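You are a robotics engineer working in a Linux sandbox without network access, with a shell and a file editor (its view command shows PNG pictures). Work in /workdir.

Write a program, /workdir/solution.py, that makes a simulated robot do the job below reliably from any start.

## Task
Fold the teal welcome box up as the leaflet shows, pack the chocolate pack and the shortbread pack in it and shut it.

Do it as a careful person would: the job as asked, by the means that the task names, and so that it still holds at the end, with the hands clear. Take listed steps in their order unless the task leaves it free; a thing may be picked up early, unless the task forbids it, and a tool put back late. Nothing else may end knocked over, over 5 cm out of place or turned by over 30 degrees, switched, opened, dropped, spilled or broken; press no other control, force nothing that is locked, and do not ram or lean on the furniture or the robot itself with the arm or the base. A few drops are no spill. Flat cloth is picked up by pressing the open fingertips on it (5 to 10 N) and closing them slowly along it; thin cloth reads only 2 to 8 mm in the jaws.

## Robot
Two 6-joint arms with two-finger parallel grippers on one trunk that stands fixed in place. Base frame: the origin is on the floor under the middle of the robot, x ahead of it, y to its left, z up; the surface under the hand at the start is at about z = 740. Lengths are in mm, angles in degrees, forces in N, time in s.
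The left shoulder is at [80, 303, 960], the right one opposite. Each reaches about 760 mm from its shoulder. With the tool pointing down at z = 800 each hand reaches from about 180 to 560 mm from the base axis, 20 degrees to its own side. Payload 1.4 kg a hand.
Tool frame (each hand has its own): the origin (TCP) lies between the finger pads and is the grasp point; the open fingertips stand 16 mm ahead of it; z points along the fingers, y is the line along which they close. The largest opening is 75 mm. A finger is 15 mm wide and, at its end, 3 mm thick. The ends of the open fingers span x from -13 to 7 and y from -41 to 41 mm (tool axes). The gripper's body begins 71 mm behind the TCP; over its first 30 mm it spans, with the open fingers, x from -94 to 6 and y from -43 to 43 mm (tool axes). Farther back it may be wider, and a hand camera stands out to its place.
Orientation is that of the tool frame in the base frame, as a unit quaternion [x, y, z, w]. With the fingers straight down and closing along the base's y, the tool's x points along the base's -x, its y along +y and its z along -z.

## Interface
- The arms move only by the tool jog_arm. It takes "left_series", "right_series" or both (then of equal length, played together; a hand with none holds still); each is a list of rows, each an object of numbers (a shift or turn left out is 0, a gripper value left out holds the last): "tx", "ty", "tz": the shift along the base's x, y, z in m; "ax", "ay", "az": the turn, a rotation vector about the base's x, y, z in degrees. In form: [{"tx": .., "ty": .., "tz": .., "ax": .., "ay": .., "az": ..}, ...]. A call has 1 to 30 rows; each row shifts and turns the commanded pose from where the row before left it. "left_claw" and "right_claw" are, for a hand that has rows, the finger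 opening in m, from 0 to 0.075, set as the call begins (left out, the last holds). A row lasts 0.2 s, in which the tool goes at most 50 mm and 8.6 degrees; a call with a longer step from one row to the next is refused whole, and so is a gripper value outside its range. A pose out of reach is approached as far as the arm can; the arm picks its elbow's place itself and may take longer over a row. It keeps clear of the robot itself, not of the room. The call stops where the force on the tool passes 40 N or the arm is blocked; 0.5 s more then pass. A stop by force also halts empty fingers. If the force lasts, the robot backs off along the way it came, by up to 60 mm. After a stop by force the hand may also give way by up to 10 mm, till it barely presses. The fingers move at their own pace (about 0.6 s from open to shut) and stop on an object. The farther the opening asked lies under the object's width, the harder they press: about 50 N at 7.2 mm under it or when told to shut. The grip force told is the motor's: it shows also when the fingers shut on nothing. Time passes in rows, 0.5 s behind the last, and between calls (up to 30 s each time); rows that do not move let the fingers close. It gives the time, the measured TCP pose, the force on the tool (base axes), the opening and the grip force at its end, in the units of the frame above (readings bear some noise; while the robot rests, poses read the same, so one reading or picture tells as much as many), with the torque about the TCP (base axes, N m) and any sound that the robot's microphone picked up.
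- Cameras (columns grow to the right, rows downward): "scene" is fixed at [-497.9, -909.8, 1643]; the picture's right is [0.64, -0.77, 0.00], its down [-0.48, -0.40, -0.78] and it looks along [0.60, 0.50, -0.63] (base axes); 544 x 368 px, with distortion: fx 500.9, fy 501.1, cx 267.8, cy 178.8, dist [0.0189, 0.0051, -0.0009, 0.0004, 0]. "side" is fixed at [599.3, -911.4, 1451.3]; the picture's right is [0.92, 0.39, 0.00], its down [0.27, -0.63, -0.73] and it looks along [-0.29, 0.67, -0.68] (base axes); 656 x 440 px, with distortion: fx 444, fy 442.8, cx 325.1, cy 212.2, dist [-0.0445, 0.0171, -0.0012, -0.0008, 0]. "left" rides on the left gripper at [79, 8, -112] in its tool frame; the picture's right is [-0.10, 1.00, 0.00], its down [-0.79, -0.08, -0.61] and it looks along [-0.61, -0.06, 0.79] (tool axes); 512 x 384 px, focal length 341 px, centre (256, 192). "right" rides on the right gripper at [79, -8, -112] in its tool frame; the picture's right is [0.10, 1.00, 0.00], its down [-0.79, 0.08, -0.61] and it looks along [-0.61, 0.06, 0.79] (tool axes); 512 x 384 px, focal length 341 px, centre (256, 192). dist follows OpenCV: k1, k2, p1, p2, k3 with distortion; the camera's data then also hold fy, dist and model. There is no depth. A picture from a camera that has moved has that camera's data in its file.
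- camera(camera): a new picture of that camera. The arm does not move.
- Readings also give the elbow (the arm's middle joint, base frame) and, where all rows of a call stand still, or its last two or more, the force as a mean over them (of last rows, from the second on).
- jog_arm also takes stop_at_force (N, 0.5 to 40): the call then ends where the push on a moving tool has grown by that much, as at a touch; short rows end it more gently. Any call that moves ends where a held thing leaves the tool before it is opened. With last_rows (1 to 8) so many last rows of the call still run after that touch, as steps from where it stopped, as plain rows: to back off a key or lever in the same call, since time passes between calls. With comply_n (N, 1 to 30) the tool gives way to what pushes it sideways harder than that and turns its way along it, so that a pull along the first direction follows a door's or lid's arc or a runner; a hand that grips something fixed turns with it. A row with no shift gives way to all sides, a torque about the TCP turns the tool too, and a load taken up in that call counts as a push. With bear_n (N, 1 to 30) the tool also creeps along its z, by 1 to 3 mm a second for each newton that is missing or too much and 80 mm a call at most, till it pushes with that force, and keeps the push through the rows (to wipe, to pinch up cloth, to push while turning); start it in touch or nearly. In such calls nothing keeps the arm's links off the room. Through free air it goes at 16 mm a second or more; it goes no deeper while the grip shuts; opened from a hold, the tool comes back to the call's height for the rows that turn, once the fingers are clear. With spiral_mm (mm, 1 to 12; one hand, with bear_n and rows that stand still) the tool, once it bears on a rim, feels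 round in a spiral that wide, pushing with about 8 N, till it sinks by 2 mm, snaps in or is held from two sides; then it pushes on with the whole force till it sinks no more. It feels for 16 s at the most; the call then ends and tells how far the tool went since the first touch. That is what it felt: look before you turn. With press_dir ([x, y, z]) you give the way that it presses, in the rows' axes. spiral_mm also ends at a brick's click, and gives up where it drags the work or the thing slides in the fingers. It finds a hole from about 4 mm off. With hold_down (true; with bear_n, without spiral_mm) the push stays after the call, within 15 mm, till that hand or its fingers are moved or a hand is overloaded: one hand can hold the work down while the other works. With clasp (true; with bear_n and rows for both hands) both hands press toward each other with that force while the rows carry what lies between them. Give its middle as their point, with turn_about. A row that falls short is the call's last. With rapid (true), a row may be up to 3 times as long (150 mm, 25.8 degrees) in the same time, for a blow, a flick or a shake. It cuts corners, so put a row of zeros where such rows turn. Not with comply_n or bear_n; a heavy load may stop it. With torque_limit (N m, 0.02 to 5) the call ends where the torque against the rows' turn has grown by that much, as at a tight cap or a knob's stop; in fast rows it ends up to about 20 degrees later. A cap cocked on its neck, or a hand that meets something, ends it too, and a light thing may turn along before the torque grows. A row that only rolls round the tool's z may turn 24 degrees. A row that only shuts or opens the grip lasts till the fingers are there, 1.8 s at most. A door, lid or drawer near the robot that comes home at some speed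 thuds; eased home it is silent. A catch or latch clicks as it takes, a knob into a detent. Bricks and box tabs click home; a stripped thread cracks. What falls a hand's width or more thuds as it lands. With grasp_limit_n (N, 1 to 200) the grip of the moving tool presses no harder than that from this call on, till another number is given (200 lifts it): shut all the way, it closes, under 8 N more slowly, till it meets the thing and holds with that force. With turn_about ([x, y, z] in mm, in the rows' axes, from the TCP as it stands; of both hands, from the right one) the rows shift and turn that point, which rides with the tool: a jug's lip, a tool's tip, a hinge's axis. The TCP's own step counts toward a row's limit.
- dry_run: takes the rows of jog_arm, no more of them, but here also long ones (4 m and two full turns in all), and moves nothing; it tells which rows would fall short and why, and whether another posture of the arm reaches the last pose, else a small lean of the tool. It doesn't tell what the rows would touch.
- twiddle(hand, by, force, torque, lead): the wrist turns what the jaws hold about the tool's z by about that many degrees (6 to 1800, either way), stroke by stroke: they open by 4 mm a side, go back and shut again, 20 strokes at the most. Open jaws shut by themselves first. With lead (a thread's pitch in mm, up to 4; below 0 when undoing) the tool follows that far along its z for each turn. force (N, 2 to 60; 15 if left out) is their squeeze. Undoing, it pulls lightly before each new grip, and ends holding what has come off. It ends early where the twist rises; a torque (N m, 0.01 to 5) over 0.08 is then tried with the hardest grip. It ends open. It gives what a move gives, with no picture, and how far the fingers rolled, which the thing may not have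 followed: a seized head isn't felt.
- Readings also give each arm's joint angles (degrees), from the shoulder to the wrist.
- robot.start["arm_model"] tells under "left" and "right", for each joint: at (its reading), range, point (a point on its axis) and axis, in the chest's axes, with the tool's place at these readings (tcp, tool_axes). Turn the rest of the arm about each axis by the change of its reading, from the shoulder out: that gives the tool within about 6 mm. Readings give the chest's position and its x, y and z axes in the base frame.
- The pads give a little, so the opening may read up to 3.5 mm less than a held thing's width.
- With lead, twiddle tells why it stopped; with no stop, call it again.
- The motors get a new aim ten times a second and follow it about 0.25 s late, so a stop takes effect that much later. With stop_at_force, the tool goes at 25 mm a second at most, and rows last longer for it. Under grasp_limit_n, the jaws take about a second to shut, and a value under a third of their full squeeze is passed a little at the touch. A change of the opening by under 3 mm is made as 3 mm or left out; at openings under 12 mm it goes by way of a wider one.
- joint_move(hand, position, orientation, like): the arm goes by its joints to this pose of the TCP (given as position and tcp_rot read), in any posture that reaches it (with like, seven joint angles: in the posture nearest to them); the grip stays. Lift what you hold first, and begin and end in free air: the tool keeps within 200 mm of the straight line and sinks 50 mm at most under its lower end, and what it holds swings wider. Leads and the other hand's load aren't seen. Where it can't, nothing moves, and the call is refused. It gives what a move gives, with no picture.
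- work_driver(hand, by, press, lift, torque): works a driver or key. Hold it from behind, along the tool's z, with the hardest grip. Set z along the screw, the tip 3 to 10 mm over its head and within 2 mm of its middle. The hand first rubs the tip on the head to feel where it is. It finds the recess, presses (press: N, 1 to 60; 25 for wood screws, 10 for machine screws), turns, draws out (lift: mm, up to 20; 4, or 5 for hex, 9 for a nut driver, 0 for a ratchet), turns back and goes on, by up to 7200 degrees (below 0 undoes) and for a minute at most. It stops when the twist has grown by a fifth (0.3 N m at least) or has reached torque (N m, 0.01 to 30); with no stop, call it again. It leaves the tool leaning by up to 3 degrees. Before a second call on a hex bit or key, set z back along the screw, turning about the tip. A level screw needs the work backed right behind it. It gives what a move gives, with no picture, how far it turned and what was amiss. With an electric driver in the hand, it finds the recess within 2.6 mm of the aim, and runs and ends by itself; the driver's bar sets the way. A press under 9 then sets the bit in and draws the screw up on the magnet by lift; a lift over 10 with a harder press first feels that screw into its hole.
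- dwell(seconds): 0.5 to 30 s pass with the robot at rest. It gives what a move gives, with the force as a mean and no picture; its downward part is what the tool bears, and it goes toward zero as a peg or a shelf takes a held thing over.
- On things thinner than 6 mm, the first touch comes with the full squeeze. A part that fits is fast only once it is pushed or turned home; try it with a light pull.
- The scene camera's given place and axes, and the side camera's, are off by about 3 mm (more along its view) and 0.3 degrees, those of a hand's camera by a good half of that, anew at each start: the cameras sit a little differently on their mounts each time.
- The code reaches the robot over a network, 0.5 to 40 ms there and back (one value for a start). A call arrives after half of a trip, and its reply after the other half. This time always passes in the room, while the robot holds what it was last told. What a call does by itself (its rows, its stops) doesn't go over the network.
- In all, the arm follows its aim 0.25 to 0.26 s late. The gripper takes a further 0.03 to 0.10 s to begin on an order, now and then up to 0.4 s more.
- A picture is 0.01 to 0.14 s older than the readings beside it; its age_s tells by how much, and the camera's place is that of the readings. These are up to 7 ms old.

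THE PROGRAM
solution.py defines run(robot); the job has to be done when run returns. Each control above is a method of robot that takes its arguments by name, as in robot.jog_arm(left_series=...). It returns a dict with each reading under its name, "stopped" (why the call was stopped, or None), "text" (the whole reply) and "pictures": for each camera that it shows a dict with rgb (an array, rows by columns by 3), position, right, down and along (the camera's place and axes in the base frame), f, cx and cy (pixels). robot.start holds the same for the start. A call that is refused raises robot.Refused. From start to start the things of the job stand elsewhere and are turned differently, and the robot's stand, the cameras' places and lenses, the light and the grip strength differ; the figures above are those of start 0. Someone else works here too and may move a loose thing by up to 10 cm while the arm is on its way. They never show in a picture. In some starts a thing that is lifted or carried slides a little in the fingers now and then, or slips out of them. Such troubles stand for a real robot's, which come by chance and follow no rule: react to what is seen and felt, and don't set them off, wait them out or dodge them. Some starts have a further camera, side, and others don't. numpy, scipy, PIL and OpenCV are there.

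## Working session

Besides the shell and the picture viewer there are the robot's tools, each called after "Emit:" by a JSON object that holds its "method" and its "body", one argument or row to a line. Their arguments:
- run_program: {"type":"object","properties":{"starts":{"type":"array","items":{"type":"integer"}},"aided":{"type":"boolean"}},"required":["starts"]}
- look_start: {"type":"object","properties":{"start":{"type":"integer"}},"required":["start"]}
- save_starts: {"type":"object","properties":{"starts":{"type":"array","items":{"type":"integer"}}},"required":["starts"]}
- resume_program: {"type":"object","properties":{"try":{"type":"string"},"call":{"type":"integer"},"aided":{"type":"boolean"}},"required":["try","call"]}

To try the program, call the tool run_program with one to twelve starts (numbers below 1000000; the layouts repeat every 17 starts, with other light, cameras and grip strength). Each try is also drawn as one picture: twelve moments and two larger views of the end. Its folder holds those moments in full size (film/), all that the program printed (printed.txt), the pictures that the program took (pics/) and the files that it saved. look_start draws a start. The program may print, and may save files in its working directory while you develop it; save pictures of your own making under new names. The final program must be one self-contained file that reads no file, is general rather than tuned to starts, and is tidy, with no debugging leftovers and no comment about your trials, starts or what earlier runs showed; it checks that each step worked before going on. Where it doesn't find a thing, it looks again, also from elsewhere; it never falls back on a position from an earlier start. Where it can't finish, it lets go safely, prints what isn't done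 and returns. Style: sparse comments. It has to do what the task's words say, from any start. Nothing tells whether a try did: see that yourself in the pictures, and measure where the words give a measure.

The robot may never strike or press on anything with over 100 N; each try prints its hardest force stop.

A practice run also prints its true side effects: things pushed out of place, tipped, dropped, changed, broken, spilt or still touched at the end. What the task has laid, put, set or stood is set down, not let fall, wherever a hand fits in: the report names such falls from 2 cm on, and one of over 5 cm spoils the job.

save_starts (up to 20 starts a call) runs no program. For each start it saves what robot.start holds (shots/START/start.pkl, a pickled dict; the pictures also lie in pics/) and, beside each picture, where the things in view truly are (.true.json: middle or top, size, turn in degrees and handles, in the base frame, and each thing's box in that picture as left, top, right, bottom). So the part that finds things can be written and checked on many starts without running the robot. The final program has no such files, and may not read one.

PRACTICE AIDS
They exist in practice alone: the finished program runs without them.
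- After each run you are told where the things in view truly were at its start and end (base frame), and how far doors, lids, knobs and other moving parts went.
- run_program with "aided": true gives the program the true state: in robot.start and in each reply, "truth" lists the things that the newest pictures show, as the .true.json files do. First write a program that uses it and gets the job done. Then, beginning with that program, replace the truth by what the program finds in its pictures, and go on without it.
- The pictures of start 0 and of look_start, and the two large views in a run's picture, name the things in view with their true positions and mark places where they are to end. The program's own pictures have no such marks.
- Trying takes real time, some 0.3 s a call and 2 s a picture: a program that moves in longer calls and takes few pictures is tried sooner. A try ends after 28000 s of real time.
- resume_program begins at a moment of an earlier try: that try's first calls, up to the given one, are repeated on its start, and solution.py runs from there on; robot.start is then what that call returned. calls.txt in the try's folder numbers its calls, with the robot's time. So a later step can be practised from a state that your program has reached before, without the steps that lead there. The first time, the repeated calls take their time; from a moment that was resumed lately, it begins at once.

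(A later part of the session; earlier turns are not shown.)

```bash
cd /workdir; ls; ls dev; wc -l dev/*.py; cat dev/folds.py
```

```text
dev
pics
runs
shots
solution.py
start0
L
a1.py
a10.py
a11.py
a12.py
a2.py
a3.py
a4.py
a5.py
a6.py
a7.py
a8.py
a9.py
arm.py
box.py
box0.py
build.sh
e1.py
e2.py
e3.py
f1.py
folds.py
geo.py
harness.py
job.py
k0.py
kin.py
lift.py
mock.py
o1.py
o2.py
off.py
old_folds.py
old_folds2.py
old_folds3.py
old_folds4.py
plan.py
pry.py
rect.py
see.py
t1.py
t2.py
x0.py
x1.py
x10.py
x11.py
x2.py
x3.py
x4.py
x5.py
x6.py
x7.py
x8.py
x9.py
xb.py
    23 dev/a1.py
    13 dev/a10.py
    16 dev/a11.py
    16 dev/a12.py
    24 dev/a2.py
    28 dev/a3.py
    26 dev/a4.py
    24 dev/a5.py
    17 dev/a6.py
    25 dev/a7.py
    12 dev/a8.py
    10 dev/a9.py
   273 dev/arm.py
    97 dev/box.py
    68 dev/box0.py
    44 dev/e1.py
    47 dev/e2.py
    22 dev/e3.py
    25 dev/f1.py
   309 dev/folds.py
    43 dev/geo.py
    67 dev/harness.py
   165 dev/job.py
    24 dev/k0.py
    92 dev/kin.py
    96 dev/lift.py
    24 dev/mock.py
    14 dev/o1.py
    12 dev/o2.py
    16 dev/off.py
   171 dev/old_folds.py
   208 dev/old_folds2.py
   361 dev/old_folds3.py
   374 dev/old_folds4.py
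   116 dev/plan.py
    81 dev/pry.py
    49 dev/rect.py
   307 dev/see.py
    28 dev/t1.py
    17 dev/t2.py
    29 dev/x0.py
    39 dev/x1.py
    14 dev/x10.py
    21 dev/x11.py
    28 dev/x2.py
    43 dev/x3.py
    47 dev/x4.py
    20 dev/x5.py
    20 dev/x6.py
    13 dev/x7.py
    33 dev/x8.py
    21 dev/x9.py
    31 dev/xb.py
  3743 total
from job import *

# ---------------------------------------------------------------- moves

LENGTH = {'side': 49.2, 'inner': 48.1, 'top': 54.8, 'flap': 40.8, 'wing': 40.8, 'front ear': 60.7, 'back ear': 56.7}
PLACES = {'side': (0, -35, 35), 'inner': (0, -15, 15), 'top': (0, -15, 15), 'flap': (0, -40, 40), 'wing': (222, 205, 240)}


def kind(name):
    return name.strip('+-')


def carried_by(name):
    return [n for n, moved in zip(NAMES, MOVED_BY[:, CREASES.index(name)]) if moved]


def sets_to(angle):
    """Where a crease comes to rest after it has been held at an angle."""
    return max(0.65 * (angle - 11), 0)


def swung(pose, origin, turn):
    R = rot(turn)
    return origin + R @ (pose[0] - origin), R @ pose[1]


def lowest_corner(R, ys):
    corners = np.array([(x, y, 16.0) for x in (-5, 6) for y in ys])
    return corners[(corners @ R[2]).argmin()]


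def bearing(hand, p):
    return np.degrees(np.arctan2(p[1] - 300 * SIGN[hand], p[0] - 60))


def give(cell, hand, pose, push):
    """How far the arm yields to a push."""
    q = ik(hand, *pose)[0]
    return np.linalg.norm(jacobian(hand, q)[:3] @ cell.arms[hand].strain(q, push / 10)) * 10


class Hold:
    """Shut fingers pressing the card on the table."""

    def __init__(self, cell, force, hand, x, y, turn, lean, spin):
        self.hand, self.push, self.options = hand, -force * UP, (hand, x, y, turn, lean, spin)
        at = cell.spot(x, y, 2 * HALF)
        ahead = bearing(hand, at)
        self.R = leaning(ahead + turn, lean, ahead + spin)
        self.tip = lowest_corner(self.R, (-3, 3))
        self.p = at - self.R @ self.tip
        self.cost = give(cell, hand, (self.p, self.R), self.push) / 300

    def outline(self):
        return [(self.p, self.R, 0, self.push), (self.p + 60 * UP, self.R, 0, 0 * UP)]


class Drag:
    """Both open fingertips pressing on the card and taking it along."""

    def __init__(self, cell, place, hand, y, spin, lean):
        self.hand, self.options = hand, (hand, y, spin, lean)
        at, now = cell.spot(0, y, 2 * HALF), cell.belief.place
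        across = heading(bearing(hand, at) + spin)
        self.R = frame(-UP + np.tan(lean * RAD) * np.cross(across, UP), across)
        self.tip = lowest_corner(self.R, [0])
        self.p, self.centre = at - self.R @ self.tip, cell.spot(0, 0)
        self.shift, self.turn = np.r_[place[:2] - now[:2], 0], (place[2] - now[2] + np.pi) % (2 * np.pi) - np.pi
        self.cost = 0.1 * (abs(y) != 106) + give(cell, hand, (self.p, self.R), -9 * UP) / 200

    def at(self, t, height=0.0):
        p, R = swung((self.p, self.R), self.centre, UP * self.turn * t)
        return p + self.shift * t + height * UP, R

    def outline(self):
        return [(*self.at(t, height), 75, -9 * UP * (height == 0)) for t, height in ((0, 40), (0, 0), (0.5, 0), (1, 0), (1, 40))]


class Crease:
    """A panel's crease in the room, at one place along it."""

    def __init__(self, cell, name, shift):
        parent, at, axis, _ = PANELS[name]
        R, t = (part[NAMES.index(parent)] for part in panel_frames(cell.belief.place, cell.belief.angles))
        self.length = LENGTH[kind(name)]
        self.origin = R @ [*np.add(at, np.abs(axis) * shift), 0] + t
        self.axis, self.normal = R @ [*axis, 0], R[:, 2]
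        self.out = np.cross(self.normal, self.axis)

    def along(self, angle):
        return self.out * np.cos(angle * RAD) + self.normal * np.sin(angle * RAD)


class Pinch(Crease):
    """One fingertip stands on the lying card behind a crease, while the other takes the panel's edge up and over."""
    push = -18 * UP

    def __init__(self, cell, name, rest, back, top, hand, flip, lean, shift):
        super().__init__(cell, name, shift)
        self.hand, self.flip, self.rest, self.back, self.top = hand, flip, rest, back, top
        self.options = (hand, flip, lean, shift, top, round(back))
        self.wide = min(self.length * np.cos(rest * RAD) + back + (2 if rest < 8 else 9), 75)
        self.R = frame(-UP + np.tan(lean * RAD) * self.axis, -flip * self.out)
        self.corner = lowest_corner(self.R, [0])[0]
        self.foot = self.origin - back * self.out + HALF * UP
        self.cost = (abs(shift - PLACES[kind(name)][0]) / 1000 + abs(lean) / 200 - top / 60 +
                     give(cell, hand, self.pose(top, 50), self.push) / 350)

    def tip(self, width, outer=False):
        return np.array([self.corner, self.flip * (-width / 2 if outer else width / 2 + 3), 16])

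    def tips(self, arm):
        p, R = arm.pose()
        return np.array([self.tip(arm.width, outer) for outer in (False, True)]) @ R.T + p

    def pose(self, roll, width, height=0.0):
        R = rot(self.axis * roll * RAD) @ self.R
        return self.foot + height * UP - R @ self.tip(width), R

    def edge(self, angle):
        """From the standing fingertip to the panel's edge: out, and up."""
        c, s = np.cos(angle * RAD), np.sin(angle * RAD)
        return self.back + self.length * c + HALF * s, self.length * s - HALF * (1 + c)

    def grip_at(self, angle, deep):
        """The roll and the opening that hold the panel at an angle, with its edge so deep on the pad."""
        u, v = self.edge(angle)
        roll = min(np.arctan2(v, u) - np.arcsin(deep / np.hypot(u, v)), self.top * RAD)
        if angle * RAD - roll < np.pi / 2:
            return roll / RAD, u * np.cos(roll) + v * np.sin(roll) - 3
        return roll / RAD, (self.back * np.sin(angle * RAD) + HALF * (1 + np.cos(angle * RAD))) / np.sin(angle * RAD - roll) - 3

    def outline(self):
        rise = self.length * np.sin(self.rest * RAD) + 25
        return [(*self.pose(roll, width, height), width, self.push * (height == 0))
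                for roll, width, height in ((0, self.wide, rise), (-3, self.wide, 0), (self.top, self.wide, 0),
                                            (self.top, self.wide if self.back < 12 else 12, 0))]


# ---------------------------------------------------------------- folding


class Folder(Cell):
    def wait(self, seconds):
        self.take(self.robot.dwell(seconds=seconds))

    def drag(self, place):
        moves = [Drag(self, place, hand, y, spin, lean) for hand in SIGN for y in (-106, 0, 106, 200)
                 for spin in range(0, 360, 30) for lean in (-25, -10, 10, 25)]
        drag = self.best(moves, (), 'move the box')
        hand = drag.hand
        self.travel(hand, *drag.at(0, 25), 75)
        self.go(hand, *drag.at(0, -1), 8)
        self.follow({hand: [(*drag.at(0), -9 * UP)] * 2}, point=drag.tip)
        start = self.arms[hand].pose()
        way = drag.at(1)[0] - drag.p
        n = int(max(np.linalg.norm(way) / 10, abs(drag.turn) / RAD / 2)) + 2
        pull = 4 * way / (np.linalg.norm(way) + 5) - 9 * UP
        self.follow({hand: [(*drag.at(k / n), pull) for k in range(n + 1)]}, point=drag.tip)
        extra, twist = np.zeros(3), 0.0
        for _ in range(4):
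            p, R = self.arms[hand].pose()
            short, askew = (way - p + start[0]) * [1, 1, 0], drag.turn - rotvec(R @ start[1].T)[2]
            if np.linalg.norm(short) < 4 and abs(askew) < 1.5 * RAD:
                break
            extra, twist = extra + short, twist + askew
            goal = drag.at(1)
            self.follow({hand: [(goal[0] + extra, rz(twist) @ goal[1], pull)] * 2}, point=drag.tip)
        p, R = self.arms[hand].pose()
        self.follow({hand: [(p, R, -5 * UP)] + [(p + height * UP, R) for height in (2, 12, 25, 40)]})
        self.belief.place[:] += [*drag.shift[:2], drag.turn]
        self.belief.loosen(6, 4)
        return hand

    def best(self, moves, skip, purpose):
        """The best of the moves for one hand, with the other hand put out of its way."""
        moves = self.choose(moves, skip)
        if not moves:
            raise Trouble(f'no hand can {purpose}')
        self.note(purpose, None, moves[0].options, round(moves[0].fit, 2))
        self.park(OTHER[moves[0].hand])
        return moves[0]

    def pair(self, moves, skip, spots, force):
        """The best move together with the other hand's hold on one of the spots."""
        moves = self.choose(moves, skip)[:14]
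        holds = self.choose([Hold(self, force, hand, x, y, turn, lean, spin) for hand in {OTHER[move.hand] for move in moves}
                             for x, y in spots for turn in (-60, -30, 0, 30, 60) for lean in (20, 40) for spin in (90, 180, 270)], ())
        best = (-np.inf, None, None)
        for move in moves:
            space = self.beside(move)
            for hold in holds:
                if hold.hand != move.hand and min(move.fit, hold.fit) - move.cost - hold.cost > best[0]:
                    fit = min(move.fit, hold.fit, (space.gaps(space.arm.solve(hold.p, hold.R)[0], 0)[1] - 20) / 25)
                    if fit > 0:
                        best = max(best, (fit - move.cost - hold.cost, move, hold), key=lambda b: b[0])
        if best[1] is None:
            raise Trouble('there is no room for both hands')
        self.note('pair', None, best[1].options, round(best[1].fit, 2), best[2].options, round(best[0] + best[1].cost + best[2].cost, 2))
        return best[1:]

    def hold(self, hold):
        hand = hold.hand
        self.travel(hand, hold.p + 30 * UP, hold.R, 0)
        self.go(hand, hold.p - UP, hold.R, 8)
        self.follow({hand: [(hold.p - UP, hold.R, share * hold.push) for share in (0.25, 0.5, 0.75, 1)]}, point=hold.tip)

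    def unhold(self, hold):
        self.follow({hold.hand: [(hold.p, hold.R, share * hold.push) for share in (0.6, 0.3, 0)] +
                     [(hold.p + height * UP, hold.R) for height in (10, 25, 45, 60)]}, point=hold.tip)

    def pinch_for(self, name, rest, back):
        return self.best([Pinch(self, name, rest, back, top, hand, flip, lean, shift) for hand in SIGN for flip in (1, -1)
                          for top in (24, 30, 36) for lean in (-35, -25, -12, 12, 25, 35) for shift in PLACES[kind(name)]],
                         carried_by(name), f'bend the {name}')

    def stand(self, pinch, rolls, width, claw=None, share=1.0, rest=0):
        """Roll and open the hand about its standing fingertip."""
        self.follow({pinch.hand: [pinch.pose(roll, width, -1) for roll in rolls]}, claw and {pinch.hand: claw},
                    {pinch.hand: share * pinch.push}, rest, pinch.tip(width))

    def anchor(self, pinch):
        hand, width = pinch.hand, pinch.wide
        self.travel(hand, *pinch.outline()[0][:3])
        self.land(hand, *pinch.pose(2, width), pinch.tip(width), care=np.outer(pinch.out, pinch.out))
        self.stand(pinch, [2], width, share=0.5)
        self.stand(pinch, [2], width)
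        self.note('stand', pinch)

    def nip(self, pinch, drop):
        """Bring the outer fingertip so much lower than the standing one, and close till it meets the edge."""
        arm, roll, claw = self.arms[pinch.hand], 2.0, pinch.wide
        for _ in range(9):
            missing = drop + np.diff(pinch.tips(arm)[:, 2])[0]
            if missing < 0.25:
                break
            roll -= np.clip(0.8 * missing, 0.5, 2)
            self.stand(pinch, [roll], claw)
        for _ in range(6):
            claw -= 3.1
            self.stand(pinch, [roll] * 2, claw, claw)
            if arm.grip > 5:
                break
        self.note('nip', pinch)
        pinch.foot = pinch.foot + pinch.out * ((pinch.tips(arm)[0] - pinch.foot) @ pinch.out)
        return roll, claw

    def leave(self, pinch, roll, width):
        hand, now = pinch.hand, self.arms[pinch.hand].width
        for w in np.linspace(now, width, int((width - now) / 14) + 2)[1:]:
            self.stand(pinch, [roll], w, w, 0.6)
        self.stand(pinch, [roll], width, share=0.25)
        self.follow({hand: [pinch.pose(roll * (1 - k / 8), width, 12 * k) for k in range(1, 7)]})

    def pry(self, name):
        """Pinch a lying panel between its edge and its crease, and roll it up till it keeps a bend."""
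        pinch = self.pinch_for(name, max(self.belief.angle(name), 0), 5 if name == 'inner' else 7)
        arm = self.arms[pinch.hand]
        self.anchor(pinch)
        roll, claw = self.nip(pinch, 1.6)
        stages = np.array_split(np.linspace(roll + 2, pinch.top, 15)[1:], 5)
        for k, rolls in enumerate([[roll + 2]] + stages):
            if arm.grip < 1:
                break
            if k and arm.grip < (10 if k == 1 else 5) and rolls[-1] < 33:
                claw -= 3.1
                self.grip(pinch.hand, claw, 1)
                self.note('  step', pinch)
            self.stand(pinch, rolls, arm.width)
            roll = rolls[-1]
            self.note(f' roll {roll:.0f}', pinch)
        else:
            self.wait(6)
        self.leave(pinch, roll, claw + 12)
        return pinch.hand

    def fold(self, name, rest, angle, back):
        """Take a panel that stands a little open over to an angle, and hold it there till the crease has set."""
        length = LENGTH[kind(name)]
        pinch = self.pinch_for(name, rest, min(back, 72 - length * np.cos(rest * RAD)))
        arm = self.arms[pinch.hand]
        self.anchor(pinch)
        if rest < 50:
            roll, claw = self.nip(pinch, 0.5)
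            pinch.back += np.clip(arm.width + 3 - pinch.edge(rest)[0], -6, 6)
            deep = min(pinch.edge(rest)[1], 14)
        else:
            deep, claw = 14, pinch.wide
        for a in np.arange(rest, angle + 1):
            roll, width = pinch.grip_at(a, deep)
            if claw - width > (3.1 if a < 80 else 6) and angle - a > 4 or a > angle - 1:
                claw = min(width, claw - 3.1)
                self.stand(pinch, [roll] * 2, claw, claw)
                self.note(f' over {a:.0f} {roll:.0f}', pinch)
                if a > 100:
                    self.wait(1.5)
        self.wait(7)
        self.note(' held', pinch)
        self.leave(pinch, roll, 70)
        return pinch.hand

    def check(self, hand, name, angle, spread):
        """See where a crease has come to rest."""
        self.belief.expect(name, angle, spread)
        self.belief.loosen(6, 2)
        if self.look(hand) < 0.6 or self.belief.doubt(name) > 1.5:
            _, at, axis, _ = PANELS[name]
            self.survey(hand, self.spot(*np.add(at, np.abs(axis) * PLACES[kind(name)][0])), 50)
        return self.belief.angle(name)
```

```bash
cd /workdir/dev; cat x11.py xb.py harness.py build.sh L
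```

```text
def run(robot):
    J = load(Folder, robot, '/workdir/runs/035_start10/ck_all.pkl'); robot = J.robot
    try:
        for name, goal, back in (('wing-', 155, 36), ('side-', 137, 26)):
            for k in range(4):
                if J.belief.angle(name) < 12:
                    J.check(J.pry(name), name, 18, 8)
                    continue
                J.check(J.fold(name, J.belief.angle(name), goal, back), name, sets_to(goal), 8)
                break
        move_to(J, 410, -25)
        for name, goal, back in (('side+', 137, 26), ('wing+', 155, 36)):
            for k in range(4):
                if J.belief.angle(name) < 12:
                    J.check(J.pry(name), name, 18, 8)
                    continue
                J.check(J.fold(name, J.belief.angle(name), goal, back), name, sets_to(goal), 8)
                break
        J.park('left'); J.park('right'); save(J, 'all')
    except Trouble as e: log(e)
    finally: finish(J)
def _note(self, tag, P=None, *more):
    s = ''
    if hasattr(P, 'foot'):
        A = self.arms[P.hand]; t = P.tips(A) - P.origin
        s = f"in {t[0] @ P.out:.1f} {t[0][2]:.1f} out {t[1] @ P.out:.1f} {t[1][2]:.1f} w {A.width} g {A.grip} F {A.force[2]:.0f}"
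    elif hasattr(P, 'polar'):
        A = self.arms[P.hand]; t = P.at(A); a, r = P.polar(t)
        s = f"a {a:.0f} r {r:.1f} z {t[2] - TABLE:.1f} s {(t - P.origin) @ P.axis:.0f}"
    elif isinstance(P, str):
        A = self.arms[P]; p, R = A.pose(); s = f'tip {self.in_box(p + 16 * R[:, 2])} w {A.width}'
    log(self.robot.n, tag, s, *more, self.robot.tell())
Cell.note = _note
def tell_belief(J, guess={}):
    if MOCK:
        for n, a in guess.items(): J.belief.expect(n, a, 1.5)
        return
    J.snap('scene')
    for n, a in J.robot.angles().items(): J.belief.expect(n, a, 1.5)
    b = J.robot.truth['box']; d = np.array(b['centre'][:2]) - J.belief.place[:2]
    J.belief.place[:2] += d; J.belief.place[2] = b['yaw'] * RAD; J.belief.loosen(2, 1)
def tell_angles(J, guess={}):
    for n, a in (guess if MOCK else J.robot.angles()).items(): J.belief.expect(n, a, 1.5)
def tell_packs(J):
    for n, size in (('chocolate pack', (115, 50, 19)), ('shortbread pack', (110, 52, 21))):
        t = J.robot.truth[n]; J.packs[n] = Pack(size, t['centre'], t['yaw'] * RAD)
def move_to(J, x, y, yaw=180):
    place = np.array([x, y, yaw * RAD])
    for _ in range(3):
        d = place - J.belief.place; d[2] = (d[2] + np.pi) % (2 * np.pi) - np.pi
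        if np.hypot(*d[:2]) < 12 and abs(d[2]) < 4 * RAD: break
        hand = J.drag(place); J.survey(hand); J.park(hand)


import pickle as _pk, copy as _cp, os as _os
np.set_printoptions(precision=1, suppress=True, linewidth=200)
_LOG = open('log.txt', 'w'); MOCK = bool(_os.environ.get('MOCK'))
def log(*a):
    print(*a, file=_LOG, flush=True)
class Spy:
    def __init__(self, robot, n=0):
        self._r, self.n, self.start, self.Refused = robot, n, robot.start, robot.Refused
        self.truth, self.trace, self.job, self.t, self.loud, self.said = {}, [], None, 0, 0, {}
        self.note(robot.start)
    def note(self, r):
        for t in r.get('truth') or []:
            self.truth[t['name'].replace('teal welcome ', '')] = t
    def __getattr__(self, name):
        f = getattr(self._r, name)
        def call(**k):
            r = f(**k); self.n += 1; self.note(r); self.t = r.get('time', self.t)
            extra = [l for l in r['text'].split('\n') if l and not l.startswith(('stops so far', 'time', 'left_', 'right_', 'chest', 'right joints', 'left joints', 'taken', 'stops so far'))]
            if extra:
                self.loud = getattr(self, 'loud', 0) + 1 if 'out of reach' in extra[0] else 0
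                if self.loud < 4: log('   !', self.n, name, ' | '.join(extra).replace('out of reach, approached as far as the arm can', 'short')[:260])
            self.trace.append((self.n, name, k, {a: b for a, b in r.items() if a != 'pictures'}, {h: (a.cmd, a.push.copy(), a.synced) for h, a in self.job.arms.items()} if self.job else None))
            return r
        return call
    SHORT = {'right side': 'side+', 'left side': 'side-', 'right front ear': 'front ear+', 'left front ear': 'front ear-', 'right back ear': 'back ear+', 'left back ear': 'back ear-', 'front wall': 'front', 'wall top': 'top', 'inner wall': 'inner', 'back wall': 'back', 'lid': 'lid', 'lid flap': 'flap', 'right lid wing': 'wing+', 'left lid wing': 'wing-'}
    def angles(self):
        return {s: self.truth['box ' + n]['now'] for n, s in self.SHORT.items() if 'box ' + n in self.truth}
    def tell(self):
        b = self.truth.get('box')
        if not b: return ''
        return f"T {b['centre'][0]:.0f},{b['centre'][1]:.0f} y{b['yaw']:.0f} " + (f"z{b['centre'][2]:.0f} t{b['tilt']} " if b['tilt'] or b['centre'][2] > 743 else '') + self.news()
    def news(self):
        out = {k: v for k, v in self.angles().items() if abs(v - self.said.get(k, 0)) > 1.6}; self.said.update(out)
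        return ' '.join(f"{k.replace('ront ','').replace('ack ','')}={v:.0f}" for k, v in out.items())
def save(job, tag):
    d = {'arms': {h: dict(a.__dict__) for h, a in job.arms.items()}, 'x': job.belief.x, 'P': job.belief.P, 'n': job.robot.n, 'truth': job.robot.truth,
         'job': {k: v for k, v in job.__dict__.items() if k not in ('arms', 'belief', 'robot', 'packs')}, 'packs': {n: dict(p.__dict__) for n, p in job.packs.items()}}
    _pk.dump(d, open(f'ck_{tag}.pkl', 'wb')); log('== checkpoint', tag, 'call', job.robot.n, 't', job.robot.t)
def load(cls, robot, path):
    d = _pk.load(open(path, 'rb')); job = cls.__new__(cls); job.__dict__.update(d['job'])
    job.robot = Spy(robot, d['n']); job.robot.truth = {**d['truth'], **job.robot.truth}; job.robot.job = job; job.arms = {}
    for h, a in d['arms'].items():
        job.arms[h] = Arm.__new__(Arm); job.arms[h].__dict__.update({k: v for k, v in a.items() if not hasattr(Arm, k)})
    job.packs = {}
    for n, p in d.get('packs', {}).items(): job.packs[n] = Pack.__new__(Pack); job.packs[n].__dict__.update(p)
    job.belief = Belief(job.arms); job.belief.x, job.belief.P = d['x'], d['P']
    if MOCK: robot.adopt(job)
    return job
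def finish(job):
    _pk.dump(job.robot.trace, open('trace.pkl', 'wb'))

_look = Cell.look
def _logged_look(self, name):
    if MOCK: return 1.0
    pic = self.picture(name)
    _pk.dump((name, pic, {h: dict(a.__dict__) for h, a in self.arms.items()}, self.belief.x.copy(), self.belief.P.copy(), dict(self.robot.truth)), open(f'v{self.robot.n:03d}.pkl', 'wb'))
    v, share = self.belief.update(name, pic)
    log('look', self.robot.n, name, round(share, 2), self.belief.place[:2], round(self.belief.place[2] / RAD, 1), 'err', ' '.join(f"{k.replace('ront ','').replace('ack ','')}{self.belief.angle(k) - v:+.0f}" for k, v in self.robot.angles().items() if abs(self.belief.angle(k) - v) > 2.5), '|', self.robot.tell())
    return share
Cell.look = _logged_look
def snap(self, name):
    if MOCK: return
    pic = self.picture(name)
    _pk.dump((name, pic, {h: dict(a.__dict__) for h, a in self.arms.items()}, self.belief.x.copy(), self.belief.P.copy(), dict(self.robot.truth)), open(f'v{self.robot.n:03d}.pkl', 'wb'))
Cell.snap = snap
#!/bin/bash
# usage: build.sh files...
cd /workdir/dev
cat kin.py arm.py box.py see.py plan.py job.py folds.py "$@" | grep -vE '^from (kin|arm|box|see|job|plan|folds) import \*' > ../solution.py
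python3 -m py_compile ../solution.py && rm -rf ../__pycache__
#!/bin/bash
cd /workdir/runs; d=$(ls -d [0-9]* | tail -1); echo $d; sed "${3:-s/T [0-9]*,-*[0-9]* y-*[0-9]* /T /}" $d/log.txt | cut -c1-${1:-150} | tail -n ${2:-200}
```

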